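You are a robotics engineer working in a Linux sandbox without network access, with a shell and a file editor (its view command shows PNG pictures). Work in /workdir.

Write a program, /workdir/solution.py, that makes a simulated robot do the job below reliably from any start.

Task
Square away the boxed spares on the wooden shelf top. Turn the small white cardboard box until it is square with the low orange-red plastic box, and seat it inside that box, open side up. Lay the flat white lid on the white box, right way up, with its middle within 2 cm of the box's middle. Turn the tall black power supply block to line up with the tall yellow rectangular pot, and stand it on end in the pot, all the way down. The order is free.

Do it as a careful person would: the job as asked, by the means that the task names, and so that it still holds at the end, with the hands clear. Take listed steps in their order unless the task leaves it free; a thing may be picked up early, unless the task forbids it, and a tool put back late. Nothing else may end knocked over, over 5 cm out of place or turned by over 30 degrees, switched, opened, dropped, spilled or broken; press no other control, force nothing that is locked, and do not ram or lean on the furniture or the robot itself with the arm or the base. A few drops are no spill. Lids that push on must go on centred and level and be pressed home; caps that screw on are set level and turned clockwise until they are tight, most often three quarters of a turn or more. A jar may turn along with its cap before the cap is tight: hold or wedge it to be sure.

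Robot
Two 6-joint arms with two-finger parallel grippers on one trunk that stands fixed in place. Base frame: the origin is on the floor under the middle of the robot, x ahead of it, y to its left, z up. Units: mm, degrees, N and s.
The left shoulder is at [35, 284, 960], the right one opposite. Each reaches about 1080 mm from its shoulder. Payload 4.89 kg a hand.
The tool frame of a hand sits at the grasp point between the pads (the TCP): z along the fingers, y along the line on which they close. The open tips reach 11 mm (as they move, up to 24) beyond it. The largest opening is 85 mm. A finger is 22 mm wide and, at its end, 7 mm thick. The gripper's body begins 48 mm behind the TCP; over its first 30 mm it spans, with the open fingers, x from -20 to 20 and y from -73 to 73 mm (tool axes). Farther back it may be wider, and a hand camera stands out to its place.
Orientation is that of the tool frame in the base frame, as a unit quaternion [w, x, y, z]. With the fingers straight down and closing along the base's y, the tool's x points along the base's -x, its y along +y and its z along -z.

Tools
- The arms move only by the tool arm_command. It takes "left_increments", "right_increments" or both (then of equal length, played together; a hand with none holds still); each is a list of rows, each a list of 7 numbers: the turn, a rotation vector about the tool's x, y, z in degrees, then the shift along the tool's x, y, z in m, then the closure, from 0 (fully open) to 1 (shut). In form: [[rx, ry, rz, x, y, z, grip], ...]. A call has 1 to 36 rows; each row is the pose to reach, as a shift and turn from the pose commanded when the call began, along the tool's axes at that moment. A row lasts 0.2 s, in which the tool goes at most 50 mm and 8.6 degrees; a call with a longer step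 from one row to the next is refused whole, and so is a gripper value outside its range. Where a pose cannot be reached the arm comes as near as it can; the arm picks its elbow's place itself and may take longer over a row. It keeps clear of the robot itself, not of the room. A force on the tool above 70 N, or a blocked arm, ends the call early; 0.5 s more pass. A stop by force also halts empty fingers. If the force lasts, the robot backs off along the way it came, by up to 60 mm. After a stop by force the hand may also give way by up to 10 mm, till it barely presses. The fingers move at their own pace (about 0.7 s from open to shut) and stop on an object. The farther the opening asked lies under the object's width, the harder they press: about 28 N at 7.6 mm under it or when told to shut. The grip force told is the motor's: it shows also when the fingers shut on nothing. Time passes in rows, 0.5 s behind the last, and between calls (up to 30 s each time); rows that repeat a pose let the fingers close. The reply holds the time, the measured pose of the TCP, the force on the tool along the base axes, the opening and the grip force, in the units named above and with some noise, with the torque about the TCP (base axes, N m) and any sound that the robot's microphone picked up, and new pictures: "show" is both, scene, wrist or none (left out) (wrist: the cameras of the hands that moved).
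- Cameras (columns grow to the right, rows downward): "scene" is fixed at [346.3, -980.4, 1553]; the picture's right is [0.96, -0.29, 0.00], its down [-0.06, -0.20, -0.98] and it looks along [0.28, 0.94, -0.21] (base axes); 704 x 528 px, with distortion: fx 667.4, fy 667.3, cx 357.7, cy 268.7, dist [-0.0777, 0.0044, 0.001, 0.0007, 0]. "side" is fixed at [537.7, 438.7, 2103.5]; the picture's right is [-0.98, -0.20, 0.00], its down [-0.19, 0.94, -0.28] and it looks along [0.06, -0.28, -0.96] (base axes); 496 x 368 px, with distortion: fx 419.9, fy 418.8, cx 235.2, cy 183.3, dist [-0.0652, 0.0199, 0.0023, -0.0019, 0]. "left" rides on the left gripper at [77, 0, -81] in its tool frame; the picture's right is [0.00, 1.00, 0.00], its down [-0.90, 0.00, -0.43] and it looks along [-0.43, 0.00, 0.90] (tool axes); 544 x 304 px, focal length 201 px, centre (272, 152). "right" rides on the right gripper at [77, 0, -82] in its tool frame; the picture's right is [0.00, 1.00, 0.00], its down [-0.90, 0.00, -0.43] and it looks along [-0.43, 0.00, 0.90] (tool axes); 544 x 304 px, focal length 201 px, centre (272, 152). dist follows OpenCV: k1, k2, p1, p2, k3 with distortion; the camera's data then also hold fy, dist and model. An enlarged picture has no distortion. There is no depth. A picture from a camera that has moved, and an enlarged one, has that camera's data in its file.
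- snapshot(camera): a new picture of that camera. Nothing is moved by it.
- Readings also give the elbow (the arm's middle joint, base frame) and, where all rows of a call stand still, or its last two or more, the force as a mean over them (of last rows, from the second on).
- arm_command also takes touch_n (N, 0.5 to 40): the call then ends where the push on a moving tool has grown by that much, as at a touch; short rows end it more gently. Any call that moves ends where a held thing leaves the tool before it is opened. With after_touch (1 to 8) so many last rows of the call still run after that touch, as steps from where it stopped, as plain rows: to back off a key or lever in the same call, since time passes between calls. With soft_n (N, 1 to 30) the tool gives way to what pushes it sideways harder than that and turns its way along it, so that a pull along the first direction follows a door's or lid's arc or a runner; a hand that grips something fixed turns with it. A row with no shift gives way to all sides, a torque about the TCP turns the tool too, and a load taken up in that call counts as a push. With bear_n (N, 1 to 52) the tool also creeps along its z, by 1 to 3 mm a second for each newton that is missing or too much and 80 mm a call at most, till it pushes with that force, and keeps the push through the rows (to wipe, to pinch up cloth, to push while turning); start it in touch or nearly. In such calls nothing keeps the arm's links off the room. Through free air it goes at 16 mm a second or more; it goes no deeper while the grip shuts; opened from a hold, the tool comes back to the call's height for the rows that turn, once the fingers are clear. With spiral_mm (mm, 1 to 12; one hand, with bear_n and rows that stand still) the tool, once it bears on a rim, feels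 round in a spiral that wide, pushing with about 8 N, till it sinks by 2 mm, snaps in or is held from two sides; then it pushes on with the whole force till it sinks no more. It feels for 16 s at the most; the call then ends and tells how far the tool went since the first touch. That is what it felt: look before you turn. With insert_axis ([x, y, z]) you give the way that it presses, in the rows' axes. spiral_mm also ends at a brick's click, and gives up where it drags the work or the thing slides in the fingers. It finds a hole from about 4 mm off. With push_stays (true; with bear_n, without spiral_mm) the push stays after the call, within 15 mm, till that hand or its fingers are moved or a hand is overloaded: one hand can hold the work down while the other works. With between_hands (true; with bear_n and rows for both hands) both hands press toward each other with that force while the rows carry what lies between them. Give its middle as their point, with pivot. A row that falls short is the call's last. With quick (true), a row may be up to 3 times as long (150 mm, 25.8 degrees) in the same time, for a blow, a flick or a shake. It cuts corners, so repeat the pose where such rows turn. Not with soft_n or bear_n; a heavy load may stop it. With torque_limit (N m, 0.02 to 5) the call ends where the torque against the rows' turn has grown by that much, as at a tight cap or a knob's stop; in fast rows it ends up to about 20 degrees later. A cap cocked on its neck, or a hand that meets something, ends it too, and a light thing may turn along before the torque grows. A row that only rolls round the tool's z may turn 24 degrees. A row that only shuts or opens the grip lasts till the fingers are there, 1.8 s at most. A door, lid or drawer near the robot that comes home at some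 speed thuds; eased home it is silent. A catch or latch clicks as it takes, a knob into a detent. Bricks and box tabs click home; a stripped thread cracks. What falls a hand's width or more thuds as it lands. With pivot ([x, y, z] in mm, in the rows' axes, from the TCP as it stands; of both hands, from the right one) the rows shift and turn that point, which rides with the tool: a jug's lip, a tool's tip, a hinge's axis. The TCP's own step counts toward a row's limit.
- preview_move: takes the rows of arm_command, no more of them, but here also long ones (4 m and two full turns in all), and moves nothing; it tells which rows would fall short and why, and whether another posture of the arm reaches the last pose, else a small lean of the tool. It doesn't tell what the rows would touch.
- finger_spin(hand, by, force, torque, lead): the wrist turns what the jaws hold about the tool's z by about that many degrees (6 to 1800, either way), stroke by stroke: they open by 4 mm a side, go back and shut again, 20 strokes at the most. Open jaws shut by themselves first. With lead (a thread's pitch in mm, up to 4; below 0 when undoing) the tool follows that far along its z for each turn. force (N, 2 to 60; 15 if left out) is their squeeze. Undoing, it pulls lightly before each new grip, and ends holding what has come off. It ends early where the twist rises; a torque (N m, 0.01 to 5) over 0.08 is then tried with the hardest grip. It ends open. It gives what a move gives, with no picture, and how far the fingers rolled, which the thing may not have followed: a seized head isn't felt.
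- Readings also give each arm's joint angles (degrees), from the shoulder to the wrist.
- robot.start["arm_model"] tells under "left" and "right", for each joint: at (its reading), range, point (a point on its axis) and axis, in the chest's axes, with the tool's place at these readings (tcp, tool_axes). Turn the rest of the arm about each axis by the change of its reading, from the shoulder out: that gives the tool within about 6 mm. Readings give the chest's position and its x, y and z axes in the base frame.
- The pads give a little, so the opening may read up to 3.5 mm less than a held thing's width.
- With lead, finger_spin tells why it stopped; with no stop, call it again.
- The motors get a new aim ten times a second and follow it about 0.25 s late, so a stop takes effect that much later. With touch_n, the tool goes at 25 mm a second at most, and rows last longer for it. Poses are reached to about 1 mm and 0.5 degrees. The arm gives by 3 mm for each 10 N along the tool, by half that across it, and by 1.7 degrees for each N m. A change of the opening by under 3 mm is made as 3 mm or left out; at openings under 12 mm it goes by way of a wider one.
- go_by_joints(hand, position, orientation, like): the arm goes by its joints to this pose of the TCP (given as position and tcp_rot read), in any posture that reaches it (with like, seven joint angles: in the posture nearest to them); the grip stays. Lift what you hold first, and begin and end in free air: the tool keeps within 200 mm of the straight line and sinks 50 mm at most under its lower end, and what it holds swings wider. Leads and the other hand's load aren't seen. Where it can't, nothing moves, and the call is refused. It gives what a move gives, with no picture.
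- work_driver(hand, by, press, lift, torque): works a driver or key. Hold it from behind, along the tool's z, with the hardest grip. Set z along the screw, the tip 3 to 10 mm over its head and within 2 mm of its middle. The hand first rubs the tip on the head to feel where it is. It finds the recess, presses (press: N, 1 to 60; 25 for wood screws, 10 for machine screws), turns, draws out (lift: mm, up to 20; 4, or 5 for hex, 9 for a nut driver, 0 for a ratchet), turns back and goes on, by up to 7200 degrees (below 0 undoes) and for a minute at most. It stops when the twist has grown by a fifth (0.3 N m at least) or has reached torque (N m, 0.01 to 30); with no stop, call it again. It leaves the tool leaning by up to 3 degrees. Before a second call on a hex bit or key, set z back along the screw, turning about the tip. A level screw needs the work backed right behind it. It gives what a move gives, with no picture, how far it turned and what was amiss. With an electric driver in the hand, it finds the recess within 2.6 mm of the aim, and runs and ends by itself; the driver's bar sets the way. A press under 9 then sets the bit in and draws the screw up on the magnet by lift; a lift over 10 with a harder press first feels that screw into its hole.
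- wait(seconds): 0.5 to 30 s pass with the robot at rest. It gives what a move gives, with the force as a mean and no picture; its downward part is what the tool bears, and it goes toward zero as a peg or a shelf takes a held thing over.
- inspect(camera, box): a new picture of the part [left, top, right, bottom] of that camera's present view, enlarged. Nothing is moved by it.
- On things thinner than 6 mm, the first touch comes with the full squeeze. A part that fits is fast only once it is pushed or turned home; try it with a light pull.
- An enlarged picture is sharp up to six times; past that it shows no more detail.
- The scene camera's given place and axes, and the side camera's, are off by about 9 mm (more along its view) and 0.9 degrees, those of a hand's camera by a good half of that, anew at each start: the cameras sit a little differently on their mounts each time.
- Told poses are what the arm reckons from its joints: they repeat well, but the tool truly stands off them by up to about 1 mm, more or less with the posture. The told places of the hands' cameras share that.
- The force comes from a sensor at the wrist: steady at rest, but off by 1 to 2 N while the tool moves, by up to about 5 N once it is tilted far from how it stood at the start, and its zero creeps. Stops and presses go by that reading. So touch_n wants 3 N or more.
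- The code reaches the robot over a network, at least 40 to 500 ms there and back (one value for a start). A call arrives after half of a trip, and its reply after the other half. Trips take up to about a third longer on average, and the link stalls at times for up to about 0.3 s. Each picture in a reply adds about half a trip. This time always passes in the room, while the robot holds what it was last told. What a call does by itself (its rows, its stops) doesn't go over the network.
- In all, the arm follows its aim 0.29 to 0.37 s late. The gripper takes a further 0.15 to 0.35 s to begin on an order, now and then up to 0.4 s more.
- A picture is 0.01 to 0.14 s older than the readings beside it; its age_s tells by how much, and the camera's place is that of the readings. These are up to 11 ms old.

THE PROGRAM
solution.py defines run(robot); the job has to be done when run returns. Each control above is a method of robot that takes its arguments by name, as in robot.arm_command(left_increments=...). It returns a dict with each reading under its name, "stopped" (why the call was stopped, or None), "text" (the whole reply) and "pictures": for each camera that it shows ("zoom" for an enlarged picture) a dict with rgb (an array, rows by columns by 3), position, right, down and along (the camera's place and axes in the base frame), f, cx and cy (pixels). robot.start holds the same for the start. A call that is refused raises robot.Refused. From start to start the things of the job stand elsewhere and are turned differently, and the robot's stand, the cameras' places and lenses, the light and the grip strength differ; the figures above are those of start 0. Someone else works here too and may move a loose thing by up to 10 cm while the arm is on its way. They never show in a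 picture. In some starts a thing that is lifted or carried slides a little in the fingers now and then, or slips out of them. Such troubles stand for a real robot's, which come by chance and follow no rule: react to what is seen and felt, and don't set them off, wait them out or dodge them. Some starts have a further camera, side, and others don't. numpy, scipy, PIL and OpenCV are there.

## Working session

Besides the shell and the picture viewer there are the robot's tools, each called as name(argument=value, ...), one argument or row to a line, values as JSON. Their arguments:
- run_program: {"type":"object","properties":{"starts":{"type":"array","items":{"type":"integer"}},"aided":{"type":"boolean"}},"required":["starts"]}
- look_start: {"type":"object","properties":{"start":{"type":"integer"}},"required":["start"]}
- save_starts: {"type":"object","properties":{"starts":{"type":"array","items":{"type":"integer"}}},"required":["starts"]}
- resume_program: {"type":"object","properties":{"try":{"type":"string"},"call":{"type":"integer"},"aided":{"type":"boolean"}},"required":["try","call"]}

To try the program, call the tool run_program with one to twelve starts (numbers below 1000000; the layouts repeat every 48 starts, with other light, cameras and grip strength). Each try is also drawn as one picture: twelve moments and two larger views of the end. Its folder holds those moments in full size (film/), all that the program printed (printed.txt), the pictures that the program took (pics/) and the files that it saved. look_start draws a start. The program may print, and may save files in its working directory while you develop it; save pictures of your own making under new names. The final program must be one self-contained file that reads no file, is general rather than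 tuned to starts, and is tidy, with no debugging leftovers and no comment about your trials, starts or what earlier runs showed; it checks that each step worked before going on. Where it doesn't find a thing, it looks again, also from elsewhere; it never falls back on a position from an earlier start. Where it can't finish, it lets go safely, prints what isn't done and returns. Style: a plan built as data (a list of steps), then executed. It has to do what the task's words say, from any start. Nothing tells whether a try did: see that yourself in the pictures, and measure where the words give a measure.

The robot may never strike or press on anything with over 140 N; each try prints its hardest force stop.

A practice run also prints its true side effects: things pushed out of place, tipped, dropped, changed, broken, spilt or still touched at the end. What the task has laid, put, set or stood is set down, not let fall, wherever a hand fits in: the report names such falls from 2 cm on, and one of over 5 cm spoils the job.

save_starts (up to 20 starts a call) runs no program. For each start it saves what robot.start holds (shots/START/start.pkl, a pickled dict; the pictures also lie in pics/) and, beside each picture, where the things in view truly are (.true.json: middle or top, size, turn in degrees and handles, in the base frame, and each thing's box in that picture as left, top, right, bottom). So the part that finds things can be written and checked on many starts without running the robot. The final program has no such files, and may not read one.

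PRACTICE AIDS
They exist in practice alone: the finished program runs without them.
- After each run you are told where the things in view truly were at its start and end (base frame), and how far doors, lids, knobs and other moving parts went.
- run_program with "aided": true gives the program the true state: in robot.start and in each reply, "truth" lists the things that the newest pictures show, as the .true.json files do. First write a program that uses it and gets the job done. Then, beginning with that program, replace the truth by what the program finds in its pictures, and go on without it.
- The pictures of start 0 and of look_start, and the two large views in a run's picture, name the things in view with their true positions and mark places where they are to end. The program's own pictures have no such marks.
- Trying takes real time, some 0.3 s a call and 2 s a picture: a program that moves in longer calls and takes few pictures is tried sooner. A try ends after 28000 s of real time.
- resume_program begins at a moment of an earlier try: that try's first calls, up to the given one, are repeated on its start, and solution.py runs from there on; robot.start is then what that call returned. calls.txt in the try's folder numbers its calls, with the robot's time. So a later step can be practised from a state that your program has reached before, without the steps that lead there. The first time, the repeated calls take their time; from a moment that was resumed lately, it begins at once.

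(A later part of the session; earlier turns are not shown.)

```bash
cd /workdir && wc -l dev/src/*.py && cat dev/build.sh && cat dev/src/00_head.py dev/src/05_things.py dev/src/10_geom.py dev/src/20_arm.py dev/src/30_room.py
```

```text
   21 dev/src/00_head.py
   23 dev/src/05_things.py
   83 dev/src/10_geom.py
  116 dev/src/20_arm.py
  115 dev/src/30_room.py
  100 dev/src/40_motion.py
   39 dev/src/45_views.py
   94 dev/src/50_view.py
  216 dev/src/55_fit.py
   38 dev/src/57_clutter.py
  308 dev/src/60_plan.py
  241 dev/src/70_eyes.py
  235 dev/src/80_job.py
 1629 total
#!/bin/bash
cd /workdir; cat dev/src/*.py > dev/lib.py
"""Square away the boxed spares: block into the pot, white box into the red box, lid on top.

Lengths are in mm and angles in degrees. A pose is a 4x4 matrix in the base frame. A thing's frame
lies in the middle of its underside, with x along its longer level side and z up.
"""
import copy
import functools
import itertools
from dataclasses import dataclass, field, replace

import cv2
import numpy as np
from scipy import ndimage
from scipy.linalg import block_diag
from scipy.spatial.distance import cdist
from scipy.spatial.transform import Rotation, Slerp

HANDS = ("left", "right")
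UP = np.array([0.0, 0.0, 1.0])


@dataclass(frozen=True)
class Kind:
    """What a thing looks like. levels gives its outline as (height, inset) pairs, corner its upright edges' radius."""
    name: str
    size: tuple
    colour: str
    levels: tuple
    corner: float = 0.0
    floor: float = 0.0


KINDS = {
    "tray": Kind("orange-red box", (130, 90, 55), "red", ((0, 3), (3.5, 0), (54.5, 0), (55, 0.5)), corner=10, floor=4),
    "pot": Kind("yellow pot", (120, 100, 130), "yellow", ((0, 4), (4.5, 0), (129.5, 0), (130, 0.5)), corner=10, floor=4),
    "block": Kind("power supply", (90, 50, 195), "black",
                  ((0, 4), (1.2, 1.2), (4, 0), (191, 0), (193.8, 1.2), (195, 4)), corner=4),
    "box": Kind("white box", (108, 60, 85), "white", ((0, 0), (85, 0))),
    "lid": Kind("white lid", (108, 60, 11), "white", ((9, 0), (11, 0))),
}
SHELF_HEIGHT = 1100.0
FULL_OPENING = 85.0


# ---------------------------------------------------------------- geometry

def pose(position=(0, 0, 0), rotation=None):
    matrix = np.eye(4)
    matrix[:3, 3] = position
    if rotation is not None:
        matrix[:3, :3] = rotation
    return matrix


def turn(vector):
    """The rotation matrix of a rotation vector in degrees."""
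    return Rotation.from_rotvec(np.asarray(vector, float), degrees=True).as_matrix()


def turn_vector(rotation):
    return Rotation.from_matrix(rotation).as_rotvec(degrees=True)


def upright(x, y, z, yaw):
    return pose((x, y, z), turn(UP * yaw))


def shifted(frame, shift):
    return pose(shift) @ frame


def inverse(frame):
    return pose(-frame[:3, :3].T @ frame[:3, 3], frame[:3, :3].T)


def place(frame, points):
    return np.asarray(points, float) @ frame[:3, :3].T + frame[:3, 3]


def yaw_of(frame):
    return np.degrees(np.arctan2(frame[1, 0], frame[0, 0]))


def tilt_of(frame):
    return np.degrees(np.arccos(np.clip(frame[2, 2], -1, 1)))


def wrap(angle, period=360):
    return (angle + period / 2) % period - period / 2


def apart(a, b):
    """The distance and the angle between two poses."""
    return np.linalg.norm(a[:3, 3] - b[:3, 3]), np.linalg.norm(turn_vector(a[:3, :3].T @ b[:3, :3]))


def line(a, b, step=20.0, step_turn=5.0):
    """Poses along the straight way from a to b, both included."""
    distance, angle = apart(a, b)
    share = np.linspace(0, 1, 1 + max(1, int(np.ceil(max(distance / step, angle / step_turn)))))[:, None]
    poses = np.tile(np.eye(4), (len(share), 1, 1))
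    poses[:, :3, :3] = a[:3, :3] @ turn(share * turn_vector(a[:3, :3].T @ b[:3, :3]))
    poses[:, :3, 3] = a[:3, 3] + share * (b[:3, 3] - a[:3, 3])
    return poses


def tool_pose(position, heading, tilt):
    """A tool with level jaws whose fingers lean by tilt from straight down toward heading."""
    return pose(position, turn(UP * heading) @ turn((0, 180 - tilt, 0)))


def box_distance(points, frame, size):
    """The distance of points from a box that stands on frame; below 0 inside it."""
    half = np.asarray(size) / 2
    excess = np.abs((points - frame[:3, 3]) @ frame[:3, :3] - UP * half) - half
    return np.linalg.norm(np.maximum(excess, 0), axis=-1) + np.minimum(excess.max(axis=-1), 0)


def dot(a, b):
    return (a * b).sum(axis=-1)


def soft(value, low, high):
    """0 at low, 1 at high and in proportion between them."""
    return np.clip((value - low) / (high - low), 0, 1)


# ---------------------------------------------------------------- the arms

MOVING_JOINTS = [0, 1, 3, 4, 5, 6]
JOINT_MARGINS = np.array([5, 5, 14, 5, 5, 6])
WRIST_BEND_LIMIT = 72


def tip_reach(opening):
    """How far the finger tips reach beyond the TCP at this opening."""
    return np.sqrt(57.2 ** 2 - (opening / 2 - 5.1) ** 2) - 32.3


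def hand_spheres(opening):
    """Spheres (x, y, z, radius) round the fingers and round the rest of the hand, in the tool frame."""
    tip, half = tip_reach(opening), opening / 2
    fingers = [(x, side * (half + out), tip - back, radius)
               for side in (-1, 1) for x in (-6, 6)
               for out, back, radius in ((4, 5, 5), (6, 16, 7), (7, 29, 8))]
    knuckles = [(x, side * y, z, 12) for side in (-1, 1) for x in (-8, 8)
                for y, z in ((half + 14, tip - 50), (half / 2 + 39, -60), (half / 2 + 33, -75), (35, -82),
                             (28, -62))]
    body = [(-8, 0, -61, 13), (8, 0, -61, 13), (0, 0, -105, 42), (0, 0, -135, 42), (0, 0, -170, 42),
            (-42, 0, -87, 19), (83, 0, -93, 20), (55, 0, -106, 12)]
    return np.array(fingers, float), np.array(knuckles + body, float)


class Arm:
    """Kinematics of one arm, elbow up, from the model that the robot gives."""

    def __init__(self, start, hand):
        model = start["arm_model"][hand]
        chest = pose(start["chest position"], np.array(start["chest axes"]).T)
        self.at = np.array(model["at"])[MOVING_JOINTS]
        limits = np.array(model["range"])[MOVING_JOINTS]
        self.low, self.high = limits[:, 0] + JOINT_MARGINS, limits[:, 1] - JOINT_MARGINS
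        self.points = place(chest, model["point"])[MOVING_JOINTS]
        axes = np.array(model["axis"])[MOVING_JOINTS] @ chest[:3, :3].T
        self.axes = axes / np.linalg.norm(axes, axis=1, keepdims=True)
        tool_axes = Rotation.from_matrix(np.array(model["tool_axes"]).T).as_matrix()
        self.tool = chest @ pose(model["tcp"], tool_axes)

        self.base, shoulder, elbow, wrist, bend = self.points[:5]
        normal, tool_z = self.axes[1], self.tool[:3, 2]
        self.hand_length = (self.tool[:3, 3] - bend) @ tool_z
        centre = self.tool[:3, 3] - self.hand_length * tool_z
        self.offset = (centre - self.base) @ normal
        self.wrist_length = np.linalg.norm(centre - bend)
        self.upper = np.linalg.norm(np.cross(elbow - shoulder, normal))
        self.fore = np.linalg.norm(np.cross(wrist - elbow, normal))
        senses = [UP, normal, normal, normal, centre - bend, tool_z]
        self.signs = np.sign(dot(self.axes, np.array(senses)))
        self.zero = self._angles(self.tool[None])[0]

        inboard = (wrist - elbow) @ normal * normal
        self.links = [(1, shoulder, elbow - (elbow - shoulder) @ normal * normal, 60, 3),
                      (1, shoulder + (elbow - shoulder) @ normal * normal, elbow, 62, 7),
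                      (2, elbow + inboard, wrist, 50, 9), (3, wrist, bend, 48, 3),
                      (4, bend, centre, 48, 3), (4, centre - 15 * tool_z, centre + 45 * tool_z, 46, 2)]

    def _angles(self, tools):
        """The turn of each joint, about its geometric sense, for tool poses; NaN where out of reach."""
        tool_x, tool_z = tools[:, :3, 0], tools[:, :3, 2]
        centre = tools[:, :3, 3] - self.hand_length * tool_z - self.base
        with np.errstate(invalid="ignore", divide="ignore"):
            swing = np.arctan2(centre[:, 1], centre[:, 0]) - np.arcsin(self.offset / np.hypot(*centre.T[:2]))
            outward = np.stack([np.cos(swing), np.sin(swing), 0 * swing], axis=1)
            normal = np.cross(UP, outward)
            link = np.cross(tool_z, normal)
            link /= np.linalg.norm(link, axis=1, keepdims=True)
            wrist = centre - self.wrist_length * link
            out, up = dot(wrist, outward), wrist[:, 2]
            elbow = np.arccos((out ** 2 + up ** 2 - self.upper ** 2 - self.fore ** 2) / (2 * self.upper * self.fore))
            shoulder = np.arctan2(out, up) - np.arctan2(self.fore * np.sin(elbow),
                                                        self.upper + self.fore * np.cos(elbow))
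            pitch = np.arctan2(dot(link, outward), link[:, 2]) - shoulder - elbow
            bend = np.arcsin(dot(tool_z, normal))
            roll = np.arctan2(dot(np.cross(tool_x, link), tool_z), -dot(tool_x, link))
        return np.degrees(np.stack([swing, shoulder, elbow, pitch, bend, roll], axis=1))

    def joints(self, tools):
        """Joint angles for tool poses; NaN in the rows that the arm cannot take."""
        angles = self._angles(np.reshape(tools, (-1, 4, 4)))
        middle = (self.low + self.high) / 2
        joints = middle + wrap(self.at + self.signs * (angles - self.zero) - middle)
        good = ((joints >= self.low) & (joints <= self.high)).all(axis=1) & (abs(angles[:, 4]) < WRIST_BEND_LIMIT)
        joints[~good] = np.nan
        return joints

    def frames(self, joints):
        """How each link is displaced from the model's posture, for rows of joint angles."""
        joints = np.atleast_2d(joints)
        total, frames = np.eye(4), []
        for point, axis, change in zip(self.points, self.axes, (joints - self.at).T):
            step = np.tile(np.eye(4), (len(joints), 1, 1))
            step[:, :3, :3] = turn(change[:, None] * axis)
            step[:, :3, 3] = point - step[:, :3, :3] @ point
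            total = total @ step
            frames.append(total)
        return frames

    def tools(self, joints):
        return self.frames(joints)[-1] @ self.tool

    def link_spheres(self, joints):
        """Spheres (posture, sphere, xyzr) round the arm's links."""
        frames = self.frames(joints)
        return np.concatenate([carried(frames[link], np.c_[np.linspace(a, b, count), np.full(count, radius)])
                               for link, a, b, radius, count in self.links], axis=1)


def carried(frames, spheres):
    """Spheres given in a frame's own axes, at each of the frames."""
    centres = spheres[:, :3] @ frames[:, :3, :3].transpose(0, 2, 1) + frames[:, None, :3, 3]
    return np.concatenate([centres, np.broadcast_to(spheres[:, 3:], centres.shape[:2] + (1,))], axis=2)


# ---------------------------------------------------------------- what is in the way

CLUTTER_HEIGHT = 205
LOST_MARGINS = (200, 200, 10)
CELL = 10.0
GRID_ORIGIN = np.array([100.0, -1200.0])
GRID_SHAPE = (130, 240)
MAST = np.array([(-20, 0, z, 50) for z in range(900, 1750, 70)], float)


class Room:
    """The shelf top, the things of the job and the clutter, as the robot believes them to be."""

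    def __init__(self):
        self.top = SHELF_HEIGHT
        self.things = {}
        self.stands = []
        self.lost = set()
        self.clutter = None

    def with_thing(self, name, frame):
        """The room as it would be with that thing at frame."""
        room = copy.copy(self)
        room.things = {**self.things, name: frame}
        return room

    def set_clutter(self, heights):
        """Take a grid of heights over the shelf top as the clutter."""
        levels = (np.arange(45) + 0.5) * CELL
        self.clutter = ndimage.distance_transform_edt(levels > heights[..., None], sampling=CELL) - CELL / 2

    def clutter_gaps(self, spheres):
        if self.clutter is None:
            return spheres[..., 2] - self.top - CLUTTER_HEIGHT - spheres[..., 3]
        index = (spheres[..., :3] - [*GRID_ORIGIN, self.top + CELL / 2]) / CELL
        distance = ndimage.map_coordinates(self.clutter, np.moveaxis(index, -1, 0), order=1, mode="nearest")
        return distance - spheres[..., 3]

    def thing_gaps(self, spheres, skip=()):
        gaps = np.full(spheres.shape[:-1], np.inf)
        for name, frame in self.things.items():
            if name not in skip:
                size = np.add(KINDS[name].size, LOST_MARGINS if name in self.lost else 0)
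                gaps = np.minimum(gaps, box_distance(spheres[..., :3], frame, size) - spheres[..., 3])
        return gaps

    def top_gaps(self, spheres):
        return spheres[..., 2] - self.top - spheres[..., 3]

    def gaps(self, spheres, skip=()):
        return np.minimum.reduce([self.thing_gaps(spheres, skip), self.top_gaps(spheres), self.clutter_gaps(spheres)])

    def arm_gaps(self, arm, joints, skip=()):
        """For each posture, the gap between the room and those links that reach out over the shelf."""
        links = arm.link_spheres(joints)
        reaching = np.linalg.norm(links[..., :2] - arm.base[:2], axis=-1) > 300
        return np.where(reaching, self.gaps(links, skip), np.inf).min(axis=1)


def whole_arm(arm, joints, opening=FULL_OPENING):
    """Spheres (posture, sphere, xyzr) round the links, the hand and the fingers."""
    hand = carried(arm.tools(joints), np.vstack(hand_spheres(opening)))
    return np.concatenate([arm.link_spheres(joints), hand], axis=1)


def sphere_gaps(spheres, others):
    """For each posture, the least gap between its spheres and a fixed set of others."""
    flat = spheres.reshape(-1, 4)
    gaps = cdist(flat[:, :3], others[:, :3]) - flat[:, 3:] - others[:, 3]
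    return gaps.reshape(len(spheres), -1).min(axis=1)


def free_gaps(room, arm, joints, others):
    """For each posture of an arm with an empty hand, its gap to the room and to the rest of the robot."""
    links = arm.link_spheres(joints)
    hand = carried(arm.tools(joints), np.vstack(hand_spheres(FULL_OPENING)))
    own = np.linalg.norm(hand[:, :, None, :3] - links[:, None, :15, :3], axis=-1) \
        - hand[:, :, None, 3] - links[:, None, :15, 3]
    return np.minimum.reduce([room.arm_gaps(arm, joints), room.gaps(hand).min(axis=1), own.min(axis=(1, 2)),
                              sphere_gaps(np.concatenate([links, hand], axis=1), others) - 10])


def joint_line(a, b, step=3.0):
    return np.linspace(a, b, 2 + int(np.abs(b - a).max() / step))


def free_path(room, arm, start, goal, others, margin=30):
    """Postures that take an empty hand from start to goal clear of everything, or None."""
    ends = free_gaps(room, arm, np.array([start, goal]), others)

    def clear(path):
        travelled = np.r_[0, np.cumsum(np.linalg.norm(np.diff(arm.tools(path)[:, :3, 3], axis=0), axis=1))]
        needed = np.minimum.reduce([ends[0] - 2 + 0.15 * travelled, ends[1] - 2 + 0.15 * (travelled[-1] - travelled),
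                                    np.full(len(path), margin)])
        return (free_gaps(room, arm, path, others) >= needed).all()

    def length(stops):
        return np.abs(np.diff(stops, axis=0)).max(axis=1).sum()

    if clear(joint_line(start, goal)):
        return joint_line(start, goal)
    random = np.random.default_rng(0)
    routes = []
    for _ in range(250):
        fold = np.array([random.normal(0, 12), -random.uniform(0, 45), random.normal(5, 20), random.normal(0, 20), 0, 0])
        shares = [(random.uniform(0, 1),), (0, 1), (0, random.uniform(0.5, 1))][random.integers(3)]
        vias = [np.clip(start + share * (goal - start) + fold, arm.low, arm.high) for share in shares]
        routes.append([start, *vias, goal])
    for stops in sorted(routes, key=length):
        path = np.vstack([joint_line(a, b) for a, b in zip(stops, stops[1:])])
        if clear(path):
            return path
    return None
```

```bash
cd /workdir && cat dev/src/40_motion.py dev/src/45_views.py dev/src/50_view.py
```

```text
# ---------------------------------------------------------------- moving

class Trouble(Exception):
    """A step did not go as planned; the state has to be looked at anew."""


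class Body:
    """The robot's controls, in terms of poses in the base frame."""

    def __init__(self, robot, room):
        self.robot, self.room = robot, room
        self.arms = {hand: Arm(robot.start, hand) for hand in HANDS}
        self.readings = dict(robot.start)
        self.asked_opening = dict.fromkeys(HANDS, FULL_OPENING)

    def tool(self, hand):
        rotation = Rotation.from_quat(self.readings[f"{hand}_tcp_rot"], scalar_first=True)
        return pose(self.readings[f"{hand}_position"], rotation.as_matrix())

    def joints(self, hand):
        return np.array(self.readings[f"{hand}_joint angles"])[MOVING_JOINTS]

    def opening(self, hand):
        return self.readings[f"{hand}_gripper_width"]

    def spheres(self, hand):
        return whole_arm(self.arms[hand], self.joints(hand), self.opening(hand))[0]

    def rest_of_robot(self, hand):
        return np.vstack([self.spheres(other_hand(hand)), MAST])

    def command(self, hand, poses, **options):
        """Play one call's rows; returns why it was stopped, or None."""
        back = inverse(self.tool(hand))
        grip = float(np.clip(1 - self.asked_opening[hand] / FULL_OPENING, 0, 1))
        rows = [[*turn_vector(step[:3, :3]).tolist(), *(step[:3, 3] / 1000).tolist(), grip] for step in back @ poses]
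        try:
            reply = self.robot.arm_command(**{f"{hand}_increments": rows}, **options)
        except self.robot.Refused as refusal:
            raise Trouble(f"a move of the {hand} hand was refused: {refusal}") from refusal
        self.readings.update(reply)
        return reply["stopped"]

    def follow(self, hand, poses, pace=40.0, **options):
        """Go through poses at up to pace mm a row, easing in and out; returns why it was stopped, or None."""
        rows = paced([self.tool(hand), *poses], pace)
        for first in range(0, len(rows), 36):
            stopped = self.command(hand, rows[first:first + 36], **options)
            if stopped:
                return stopped
        return None

    def go(self, hand, poses, pace=40.0, **options):
        """Follow poses through free air to their end, or raise Trouble."""
        stopped = self.follow(hand, poses, pace, **options)
        distance, angle = apart(self.tool(hand), poses[-1])
        if stopped or distance > 8 or angle > 3:
            raise Trouble(f"the {hand} hand did not get there: {stopped or 'it fell short'}")

    def travel(self, hand, goal):
        """Take an empty hand to the posture goal."""
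        arm, start = self.arms[hand], self.joints(hand)
        if np.abs(goal - start).max() < 0.3:
            return
        path = free_path(self.room, arm, start, goal, self.rest_of_robot(hand))
        if path is None:
            raise Trouble(f"no free way for the {hand} hand")
        self.go(hand, arm.tools(path[1:]))

    def set_jaws(self, hand, opening):
        self.asked_opening[hand] = opening
        self.command(hand, self.tool(hand)[None])

    def park(self, hand):
        self.travel(hand, parking(self.arms[hand]))

    def wait(self, seconds=0.5):
        self.readings.update(self.robot.wait(seconds=seconds))


def other_hand(hand):
    return HANDS[1 - HANDS.index(hand)]


def paced(poses, pace):
    """Resample a path into rows that speed up to pace mm (or a sixth as many degrees) and slow down again."""
    poses = np.array(poses)
    spans = [max(distance, 6 * angle, 1e-6) for distance, angle in map(apart, poses, poses[1:])]
    marks = np.r_[0, np.cumsum(spans)]
    for count in itertools.count(1):
        steps = np.minimum(1, np.minimum(np.arange(1, count + 1), np.arange(count, 0, -1)) / 3) * pace
        if steps.sum() >= marks[-1]:
            break
    at = np.minimum(np.cumsum(steps) * marks[-1] / steps.sum(), marks[-1])
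    rows = np.tile(np.eye(4), (count, 1, 1))
    rows[:, :3, :3] = Slerp(marks, Rotation.from_matrix(poses[:, :3, :3]))(at).as_matrix()
    rows[:, :3, 3] = np.stack([np.interp(at, marks, poses[:, axis, 3]) for axis in range(3)], axis=1)
    return rows


# ---------------------------------------------------------------- where to look from

AIM_ABOVE_AXIS = 9
HAND_CAMERA = pose((77, 0, -81), turn((0, -25.5, 0)) @ turn(UP * 90))


def parking(arm):
    """A posture with the hand drawn in, out of the other arm's way."""
    side = np.sign(arm.base[1])
    return arm.joints(tool_pose(arm.base + (270, side * 60, 470), side * 15, 0))[0]


def viewpoint(room, arm, target, others, wish, present, screens=MAST):
    """The free posture whose camera looks at target most nearly as wished, or None.

    wish holds the distance, the lean of the view from straight down, its bearing from the line between
    the arm's base and the target, and the camera's roll. The view is to pass the spheres in screens.
    """
    grid = np.array(list(itertools.product(wish[0] * np.array([0.85, 1, 1.2, 1.5]), range(10, 71, 10),
                                           range(-80, 81, 20), range(-120, 121, 30))))
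    distance, lean, bearing, roll = grid.T
    heading = bearing + np.degrees(np.arctan2(*(target - arm.base)[1::-1]))
    sight = turn(np.outer(heading, UP)) @ turn(np.outer(180 - lean, (0, 1, 0))) @ turn(np.outer(roll + 90, UP))
    cameras = np.tile(np.eye(4), (len(grid), 1, 1))
    cameras[:, :3, :3] = sight @ turn((-AIM_ABOVE_AXIS, 0, 0))
    cameras[:, :3, 3] = target - distance[:, None] * sight[:, :, 2]
    joints = arm.joints(cameras @ inverse(HAND_CAMERA))
    cost = (((grid - wish) / (wish[0] / 5, 12, 25, 45)) ** 2).sum(axis=1) + np.abs(joints - present).max(axis=1) / 150
    sight_lines = target - np.linspace(100, distance, 9).T[..., None] * sight[:, None, :, 2]
    sight_lines = np.dstack([sight_lines, np.zeros(sight_lines.shape[:2])])
    cost += 8 * soft(np.minimum(sphere_gaps(sight_lines, screens), room.thing_gaps(sight_lines).min(axis=1)), 35, 0)
    order = np.argsort(cost)[:np.isfinite(cost).sum()]
    for batch in np.array_split(order, 1 + len(order) // 60):
        free = batch[free_gaps(room, arm, joints[batch], others) > 30] if len(batch) else batch
        if len(free):
            return joints[free[0]]
    return None


# ---------------------------------------------------------------- pictures

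CAMERAS = ("left", "right", "scene", "side")
WOOD = np.array([190.0, 135.0, 80.0])


def wood_colour(rgb):
    """The usual colour of the wood in a picture, or None where it shows too little of it."""
    red, green, blue = rgb[::3, ::3].reshape(-1, 3).T + 3
    hue = (green - 0.62 * blue) / red
    wooden = (red > 90) & (blue > 0.3 * red) & (blue < 0.6 * red) & (hue > 0.4) & (hue < 0.52)
    return np.median([red[wooden], green[wooden], blue[wooden]], axis=1) if wooden.mean() > 0.08 else None


def colour_shares(rgb, wood):
    """For each colour of the job, how well each pixel matches it (0 to 1), judged beside the wood."""
    red, green, blue = np.moveaxis((rgb + 3) * (WOOD / wood).astype(np.float32), -1, 0)
    hue, paleness = (green - 0.62 * blue) / red, blue / red
    return {
        "red": soft(hue, 0.39, 0.34) * soft(paleness, 0.6, 0.5) * soft(red, 28, 42),
        "yellow": soft(paleness, 0.32, 0.24) * soft(hue, 0.37, 0.42) * soft(red, 35, 55),
        "white": soft(paleness, 0.5, 0.6) * soft(red, 55, 80) * soft(hue, 0.33, 0.38) * soft(hue, 0.53, 0.48),
        "black": np.maximum(soft(red, 70, 48), soft(red, 165, 110) * soft(paleness, 0.55, 0.65))
        * soft(hue, 0.6, 0.52) * soft(paleness, 0.12, 0.22),
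    }


def camera_pose(picture):
    axes = np.c_[picture["right"], picture["down"], picture["along"]]
    return pose(picture["position"], Rotation.from_matrix(axes).as_matrix())


class Lens:
    """Where a camera stands and what it can see, with the robot's spheres as they stand at that moment."""

    def __init__(self, camera, picture, spheres, told=None):
        self.camera = camera
        self.told = self.frame = camera_pose(picture) if told is None else told
        self.focal = np.array([picture["f"], picture.get("fy", picture["f"])])
        self.centre = np.array([picture["cx"], picture["cy"]]) - 0.5
        self.distortion = picture.get("dist", np.zeros(5))
        self.shape = np.array(picture["rgb"].shape[1::-1])
        self.uncovered = self._uncovered(spheres)

    def correct(self, error):
        """Apply the camera's mounting error: a shift and a turn in its own axes."""
        self.frame = self.told @ pose(error[:3], turn(error[3:]))

    def pixels(self, local):
        """Pixels of points given in the camera's axes; NaN behind or far beside it."""
        depth = np.where(local[..., 2] > 15, local[..., 2], np.nan)
        x, y = local[..., 0] / depth, local[..., 1] / depth
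        if np.any(self.distortion):
            k1, k2, p1, p2, k3 = self.distortion
            square = np.where(x * x + y * y < 1.5, x * x + y * y, np.nan)
            radial = 1 + square * (k1 + square * (k2 + square * k3))
            x, y = (x * radial + 2 * p1 * x * y + p2 * (square + 2 * x * x),
                    y * radial + 2 * p2 * x * y + p1 * (square + 2 * y * y))
        return np.stack([x, y], axis=-1) * self.focal + self.centre

    def project(self, points):
        return self.pixels((points - self.frame[:3, 3]) @ self.frame[:3, :3])

    def inside(self, pixels, border=0):
        return ((pixels >= border) & (pixels <= self.shape - 1 - border)).all(axis=-1)

    def sample(self, image, pixels):
        """The image at pixels (rows, columns, 2); zero outside it."""
        return cv2.remap(image, np.nan_to_num(pixels, nan=-99).astype(np.float32), None, cv2.INTER_LINEAR)

    def _uncovered(self, spheres):
        """1 where no part of the robot lies in the picture."""
        rows, columns = np.mgrid[0:self.shape[1]:4, 0:self.shape[0]:4]
        rays = np.dstack([(np.dstack([columns, rows]) + 1.5 - self.centre) / self.focal, np.ones(rows.shape)])
        rays /= np.linalg.norm(rays, axis=-1, keepdims=True)
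        centres = (spheres[:, :3] - self.told[:3, 3]) @ self.told[:3, :3]
        distances, radii = np.linalg.norm(centres, axis=1), spheres[:, 3] + 2
        keep = distances > radii + 25
        cosines = np.sqrt(1 - (radii[keep] / distances[keep]) ** 2)
        free = (rays @ (centres[keep] / distances[keep, None]).T < cosines).all(axis=-1)
        return cv2.resize(free.astype(np.float32), None, fx=4, fy=4)[:self.shape[1], :self.shape[0]]


class View(Lens):
    """A picture and the lens that took it."""

    def __init__(self, camera, picture, spheres, last_wood=WOOD):
        super().__init__(camera, picture, spheres)
        self.rgb = cv2.GaussianBlur(picture["rgb"].astype(np.float32), (0, 0), 0.7)
        wood = wood_colour(self.rgb)
        self.wood = last_wood if wood is None else wood
        self.colours = colour_shares(self.rgb, self.wood)
```

```bash
cd /workdir && cat dev/src/55_fit.py dev/src/57_clutter.py
```

```text
# ---------------------------------------------------------------- fitting outlines

RESTING = np.diag([20, 20, 0.15, 0.1, 0.1, 15]) ** 2
STEADY = np.diag([2, 2, 0.15, 0.1, 0.1, 1.5]) ** 2
KNOWN = np.diag([0.8, 0.8, 0.15, 0.1, 0.1, 0.4]) ** 2
LOOSE = np.diag([12, 12, 10, 10, 10, 10]) ** 2
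NEAR_REACHES = (8, 5, 3.5, 2.5, 2.5)
FAR_REACHES = (14, 9, 6, 4, 2.5, 2.5)
FOOT_HEIGHT = 10
VIEW_JITTER = (0.5, 0.5, 0.5, 0.05, 0.05, 0.05)
CONTRASTS = {"red": np.array([0.9, -2, 1.24]), "yellow": np.array([0, 0.59, -1]), "white": np.array([-0.42, 0, 1])}


def pinched(tool, frame):
    """The freedom of a thing at frame that can slide and swing between the pads."""
    effect = block_diag(tool[:3, :3], tool[:3, :3])
    effect[:3, 3:] = np.radians(np.cross(tool[:3, :3].T, frame[:3, 3] - tool[:3, 3])).T
    return effect @ np.diag([6, 0.6, 6, 0.4, 5, 0.4]) ** 2 @ effect.T


@functools.cache
def outline_corners(kind):
    """The corner points of a thing's convex hull, in its own frame."""
    angles = np.radians([0, 30, 60, 90] if kind.corner else [45])
    arc = np.c_[np.cos(angles), np.sin(angles)]
    return np.array([(*(signs * (np.array(kind.size[:2]) / 2 - 0.3 - kind.corner + (kind.corner - inset) * along)),
                      height)
                     for height, inset in kind.levels for signs in np.array([(1, 1), (1, -1), (-1, 1), (-1, -1)])
                     for along in arc])


def behind_box(eye, points, frame, size, margin=0.0):
    """Which points a box that stands on frame hides from the eye."""
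    half = np.asarray(size) / 2
    start = (eye - frame[:3, 3]) @ frame[:3, :3] - UP * half
    rays = (points - eye) @ frame[:3, :3] + 1e-9
    a, b = (-half - margin - start) / rays, (half + margin - start) / rays
    near, far = np.minimum(a, b).max(axis=-1), np.maximum(a, b).min(axis=-1)
    return (near < far) & (near < 1) & (far > 0)


def outline(view, name, things):
    """Points on the visible outline of a thing in a view: in its own frame, as pixels, and their outward normals."""
    corners = outline_corners(KINDS[name])
    pixels = view.project(place(things[name], corners))
    ahead = np.isfinite(pixels[:, 0])
    points, normals = [np.zeros((0, 3))], [np.zeros((0, 2))]
    if ahead.all():
        hull = cv2.convexHull(pixels.astype(np.float32), returnPoints=False)[:, 0]
        for a, b in zip(hull, np.roll(hull, 1)):
            along = pixels[b] - pixels[a]
            count = int(min(np.linalg.norm(corners[b] - corners[a]) / 5, np.linalg.norm(along) / 2))
            if count >= 2:
                normal = np.array([along[1], -along[0]]) / np.linalg.norm(along)
                points.append(np.linspace(corners[a], corners[b], count + 2)[1:-1])
                normals.append(np.tile(normal * np.sign(normal @ (pixels[a] - pixels.mean(axis=0))), (count, 1)))
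    points, normals = np.vstack(points), np.vstack(normals)
    world = place(things[name], points)
    pixels = view.project(world)
    seen = view.inside(pixels, 4)
    if seen.any():
        seen &= view.sample(view.uncovered, pixels[None])[0] > 0.9
    for other, frame in things.items():
        if other != name:
            seen &= ~behind_box(view.frame[:3, 3], world, frame, KINDS[other].size, 0.8)
    return points[seen], pixels[seen], normals[seen]


def find_edges(view, colour, pixels, normals, reach):
    """Where the colour ends along each normal, in pixels from the given point, and how plainly (0 to 1)."""
    span = int(np.ceil(reach.max())) + 8
    offsets = np.arange(-span, span + 1)
    lines = pixels[:, None] + offsets[:, None] * normals[:, None]
    sideways = normals[:, None, ::-1] * (1, -1)
    rgb = np.mean([view.sample(view.rgb, lines + step * sideways) for step in (-1.5, 0, 1.5)], axis=0)
    share = view.sample(view.colours[colour], lines)
    slopes = np.gradient(rgb * (WOOD / view.wood), axis=1)
    change = -slopes @ CONTRASTS[colour] if colour in CONTRASTS else 0.25 * np.linalg.norm(slopes, axis=-1)
    within = np.max([np.roll(share, shift, axis=1) for shift in (1, 2, 3, 4, 6)], axis=0)
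    beyond = np.mean([np.roll(share, -shift, axis=1) for shift in (2, 3, 4)], axis=0)
    peak = (change >= np.roll(change, 1, axis=1)) & (change > np.roll(change, -1, axis=1))
    plainness = peak * view.inside(lines, 2) * within * (1 - 0.7 * beyond) * change / (abs(change) + 2.5) * (change > 0.6)
    nearness = (np.abs(offsets) <= reach[:, None] + 0.5) / (1 + 0.5 * (offsets / reach[:, None]) ** 2)
    rows, best = np.arange(len(pixels)), np.clip((plainness * nearness).argmax(axis=1), 1, 2 * span - 1)
    before, at, after = (change[rows, best + step] for step in (-1, 0, 1))
    finer = np.clip((before - after) / np.minimum(2 * (before - 2 * at + after), -1e-9), -0.5, 0.5)
    return offsets[best] + finer, plainness[rows, best] * (nearness[rows, best] > 0)


@dataclass
class Calibration:
    """The cameras' mounting errors (six numbers each) and, last, the shelf top's offset from its nominal height."""
    values: np.ndarray = field(default_factory=lambda: np.zeros(25))
    spread: np.ndarray = field(default_factory=lambda: np.diag(
        np.r_[[3.5] * 3, [0.4] * 3, [3.5] * 3, [0.4] * 3, [9] * 3, [0.8] * 3, [9] * 3, [0.8] * 3, 2.0] ** 2))

    @staticmethod
    def slot(camera):
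        return 6 * CAMERAS.index(camera) + np.arange(6)

    def apply(self, views):
        for view in views:
            view.correct(self.values[self.slot(view.camera)])


@dataclass
class Fit:
    things: dict
    calibration: Calibration
    support: dict
    in_view: dict
    doubt: dict


def fit_outlines(views, things, freedoms, calibration, reaches=FAR_REACHES):
    """Adjust the things named in freedoms, and the calibration, till the outlines lie on the pictures' edges.

    freedoms gives, for each such thing, the covariance of its pose (shifts, then turns, along the base axes).
    reaches tells how far edges are looked for in each round. The result holds, for each thing, the share of its
    outline that lies on an edge (support), the number of outline points in view and the doubt left about its place.
    """
    names = list(freedoms)
    thing_slots = {name: 25 + 6 * index + np.arange(6) for index, name in enumerate(names)}
    view_slots = 25 + 6 * len(names) + np.arange((6 + len(names)) * len(views)).reshape(-1, 6 + len(names))
    sigmas = np.tile([*VIEW_JITTER] + [0.5] * len(names), len(views))
    prior = block_diag(*map(np.linalg.inv, (calibration.spread, *freedoms.values())), np.diag(sigmas ** -2.0))
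    state = np.zeros(len(prior))

    def posed():
        for view, slots in zip(views, view_slots):
            slot = calibration.slot(view.camera)
            view.correct(calibration.values[slot] + state[slot] + state[slots[:6]] * (view.camera in HANDS))
        return {**things, **{name: pose(things[name][:3, 3] + state[slots[:3]] + UP * state[24],
                                        turn(state[slots[3:]]) @ things[name][:3, :3])
                             for name, slots in thing_slots.items()}}

    for reach in reaches:
        now, edges = posed(), []
        for (view, slots), name in itertools.product(zip(views, view_slots), names):
            points, pixels, normals = outline(view, name, now)
            if len(points):
                scale = view.focal[0] / ((place(now[name], points) - view.frame[:3, 3]) @ view.frame[:3, 2])
                offsets, plainness = find_edges(view, KINDS[name].colour, pixels, normals, np.maximum(reach * scale, 2))
                own = slots[[*range(6), 6 + names.index(name)]]
                edges.append((view, own, name, points, pixels + offsets[:, None] * normals, normals, scale, plainness))
        for _ in range(3):
            now, matrix, vector = posed(), prior.copy(), -prior @ state
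            hits, counts = dict.fromkeys(names, 0.0), dict.fromkeys(names, 0)
            for view, slots, name, points, found, normals, scale, plainness in edges:
                world = place(now[name], points)
                local = (world - view.frame[:3, 3]) @ view.frame[:3, :3]
                misses = np.nan_to_num(dot(found - view.pixels(local), normals) - state[slots[6]], nan=99)
                slope = np.c_[normals, -dot(normals, local[:, :2]) / local[:, 2]] * scale[:, None]
                pull = slope @ view.frame[:3, :3].T
                by_camera = -np.c_[slope, np.radians(np.cross(local, slope))]
                jacobian = np.c_[by_camera, by_camera * (view.camera in HANDS), np.ones(len(points)),
                                 pull, np.radians(np.cross(world - now[name][:3, 3], pull)), pull[:, 2]]
                noise = np.hypot(0.4, 0.4 * scale) * np.where(points[:, 2] < FOOT_HEIGHT, 2.5, 1)
                tolerance = np.hypot(1.2 * noise, 0.25 * reach * scale)
                weights = plainness / (1 + (misses / tolerance) ** 2) ** 2 / (2 * noise) ** 2
                index = np.r_[calibration.slot(view.camera), slots, thing_slots[name], 24]
                matrix[np.ix_(index, index)] += jacobian.T @ (weights[:, None] * jacobian)
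                vector[index] += jacobian.T @ (weights * misses)
                hits[name] += (soft(plainness, 0.05, 0.3) * (np.abs(misses) < np.hypot(1.0, 1.5 * scale))).sum()
                counts[name] += len(points)
            state += np.linalg.solve(matrix, vector)
    spread, now = np.linalg.inv(matrix), posed()
    drift = np.diag(np.r_[np.tile([0.1, 0.1, 0.1, 0.015, 0.015, 0.015], 4), 0.05] ** 2)
    calibration.apply(views)
    return Fit(now, Calibration(calibration.values + state[:25], spread[:25, :25] + drift),
               {name: hits[name] / (counts[name] + 10) for name in names}, counts,
               {name: np.sqrt(np.diag(spread)[slots[:2]].sum()) for name, slots in thing_slots.items()})


# ---------------------------------------------------------------- searching

SEARCH_STEP = 5.0


def likely_poses(views, name, others, height, around, radius, count=4, size=None):
    """The upright poses on a level at height that best explain the thing's colour in all views, with their scores."""
    size = size or KINDS[name].size
    steps = np.arange(-radius, radius + 1, SEARCH_STEP)
    ground = np.dstack([*np.meshgrid(steps + around[0], steps + around[1], indexing="ij"), np.zeros((len(steps),) * 2)])
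    layers = []
    for share in (0.2, 0.55, 0.9) if size[2] > 20 else (1,):
        points = ground + UP * (height + share * size[2])
        total, weight = np.zeros(ground.shape[:2]), np.full(ground.shape[:2], 0.4)
        for view in views:
            pixels = view.project(points)
            seen = view.sample(view.uncovered, pixels)
            for other, frame in others.items():
                seen = seen * ~behind_box(view.frame[:3, 3], points, frame, KINDS[other].size)
            total += seen * view.sample(view.colours[KINDS[name].colour], pixels)
            weight += seen
        layers.append((total / weight) ** 2)
    solid = np.mean(layers, axis=0).astype(np.float32)
    x, y = np.mgrid[-22:23, -22:23] * SEARCH_STEP
    yaws, scores = np.arange(0, 180, 7.5), []
    for yaw in np.radians(yaws):
        excess = np.maximum(abs(x * np.cos(yaw) + y * np.sin(yaw)) - size[0] / 2,
                            abs(y * np.cos(yaw) - x * np.sin(yaw)) - size[1] / 2)
        inner = soft(excess, 2.5, -2.5)
        ring = (1 - inner) * soft(excess, 24, 18)
        scores.append(cv2.filter2D(solid, -1, inner / inner.sum() - ring / ring.sum(), borderType=cv2.BORDER_CONSTANT))
    scores, found = np.array(scores), []
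    for _ in range(count):
        turned, row, column = np.unravel_index(scores.argmax(), scores.shape)
        if scores[turned, row, column] < 0.08:
            break
        found.append((scores[turned, row, column], upright(*ground[row, column, :2], height, yaws[turned])))
        near = np.linalg.norm(ground - ground[row, column], axis=-1) < 40
        scores[(abs(wrap(yaws - yaws[turned], 180)) < 40)[:, None, None] & near] = 0
    return found


def clutter_heights(views, things, top):
    """A grid of the heights of whatever else stands on the shelf, from edges on which the views agree."""
    shape = np.array(GRID_SHAPE) * 2
    ground = np.dstack([*((np.indices(shape) - 0.5) * CELL / 2 + GRID_ORIGIN[:, None, None]), np.full(shape, top)])
    from_things = np.min([box_distance(ground + UP, frame, KINDS[name].size) for name, frame in things.items()], axis=0)
    window = ndimage.find_objects((from_things < 380).astype(int))[0]
    ground, from_things = ground[window], from_things[window]
    images = [np.log(view.rgb * (WOOD / view.wood).astype(np.float32) + 25) for view in views]
    levels = np.arange(0, 430, 7.0)
    agreement = np.array([edge_agreement(views, images, ground + UP * level) for level in levels])
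    solid = (agreement > 0.27) & (agreement >= ndimage.maximum_filter(agreement, (9, 3, 3)) - 0.04)
    solid &= (from_things > 12) & (levels > 25)[:, None, None]
    level, row, column = np.nonzero(solid)
    points = ground[row, column] + np.outer(levels[level], UP)
    solid[level, row, column] = np.min([box_distance(points, frame, KINDS[name].size)
                                        for name, frame in things.items()], axis=0) > 22
    labels, _ = ndimage.label(ndimage.maximum_filter(solid, 3))
    solid &= (np.bincount(labels[solid], minlength=labels.max() + 1) >= 14)[labels]
    heights = np.zeros(shape)
    heights[window] = (solid * (levels[:, None, None] + 4)).max(axis=0)
    return heights.reshape(GRID_SHAPE[0], 2, GRID_SHAPE[1], 2).max(axis=(1, 3))


def edge_agreement(views, images, points):
    """How well the views' patterns correlate on a level grid of points."""
    patterns, count = [], 0
    for view, image in zip(views, images):
        pixels = view.project(points)
        patch = view.sample(image, pixels)
        patch = patch - cv2.blur(patch, (5, 5))
        seen = cv2.erode(view.sample(view.uncovered, pixels), np.ones((7, 7))) > 0.9
        patterns.append(patch * (seen / np.sqrt(cv2.blur(dot(patch, patch), (5, 5)) + 0.003))[..., None])
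        count = count + seen
    total = np.sum(patterns, axis=0)
    shared = cv2.blur(dot(total, total) - sum(dot(pattern, pattern) for pattern in patterns), (5, 5))
    return shared / (count * (count - 1) + 4) * (count >= 4)
```

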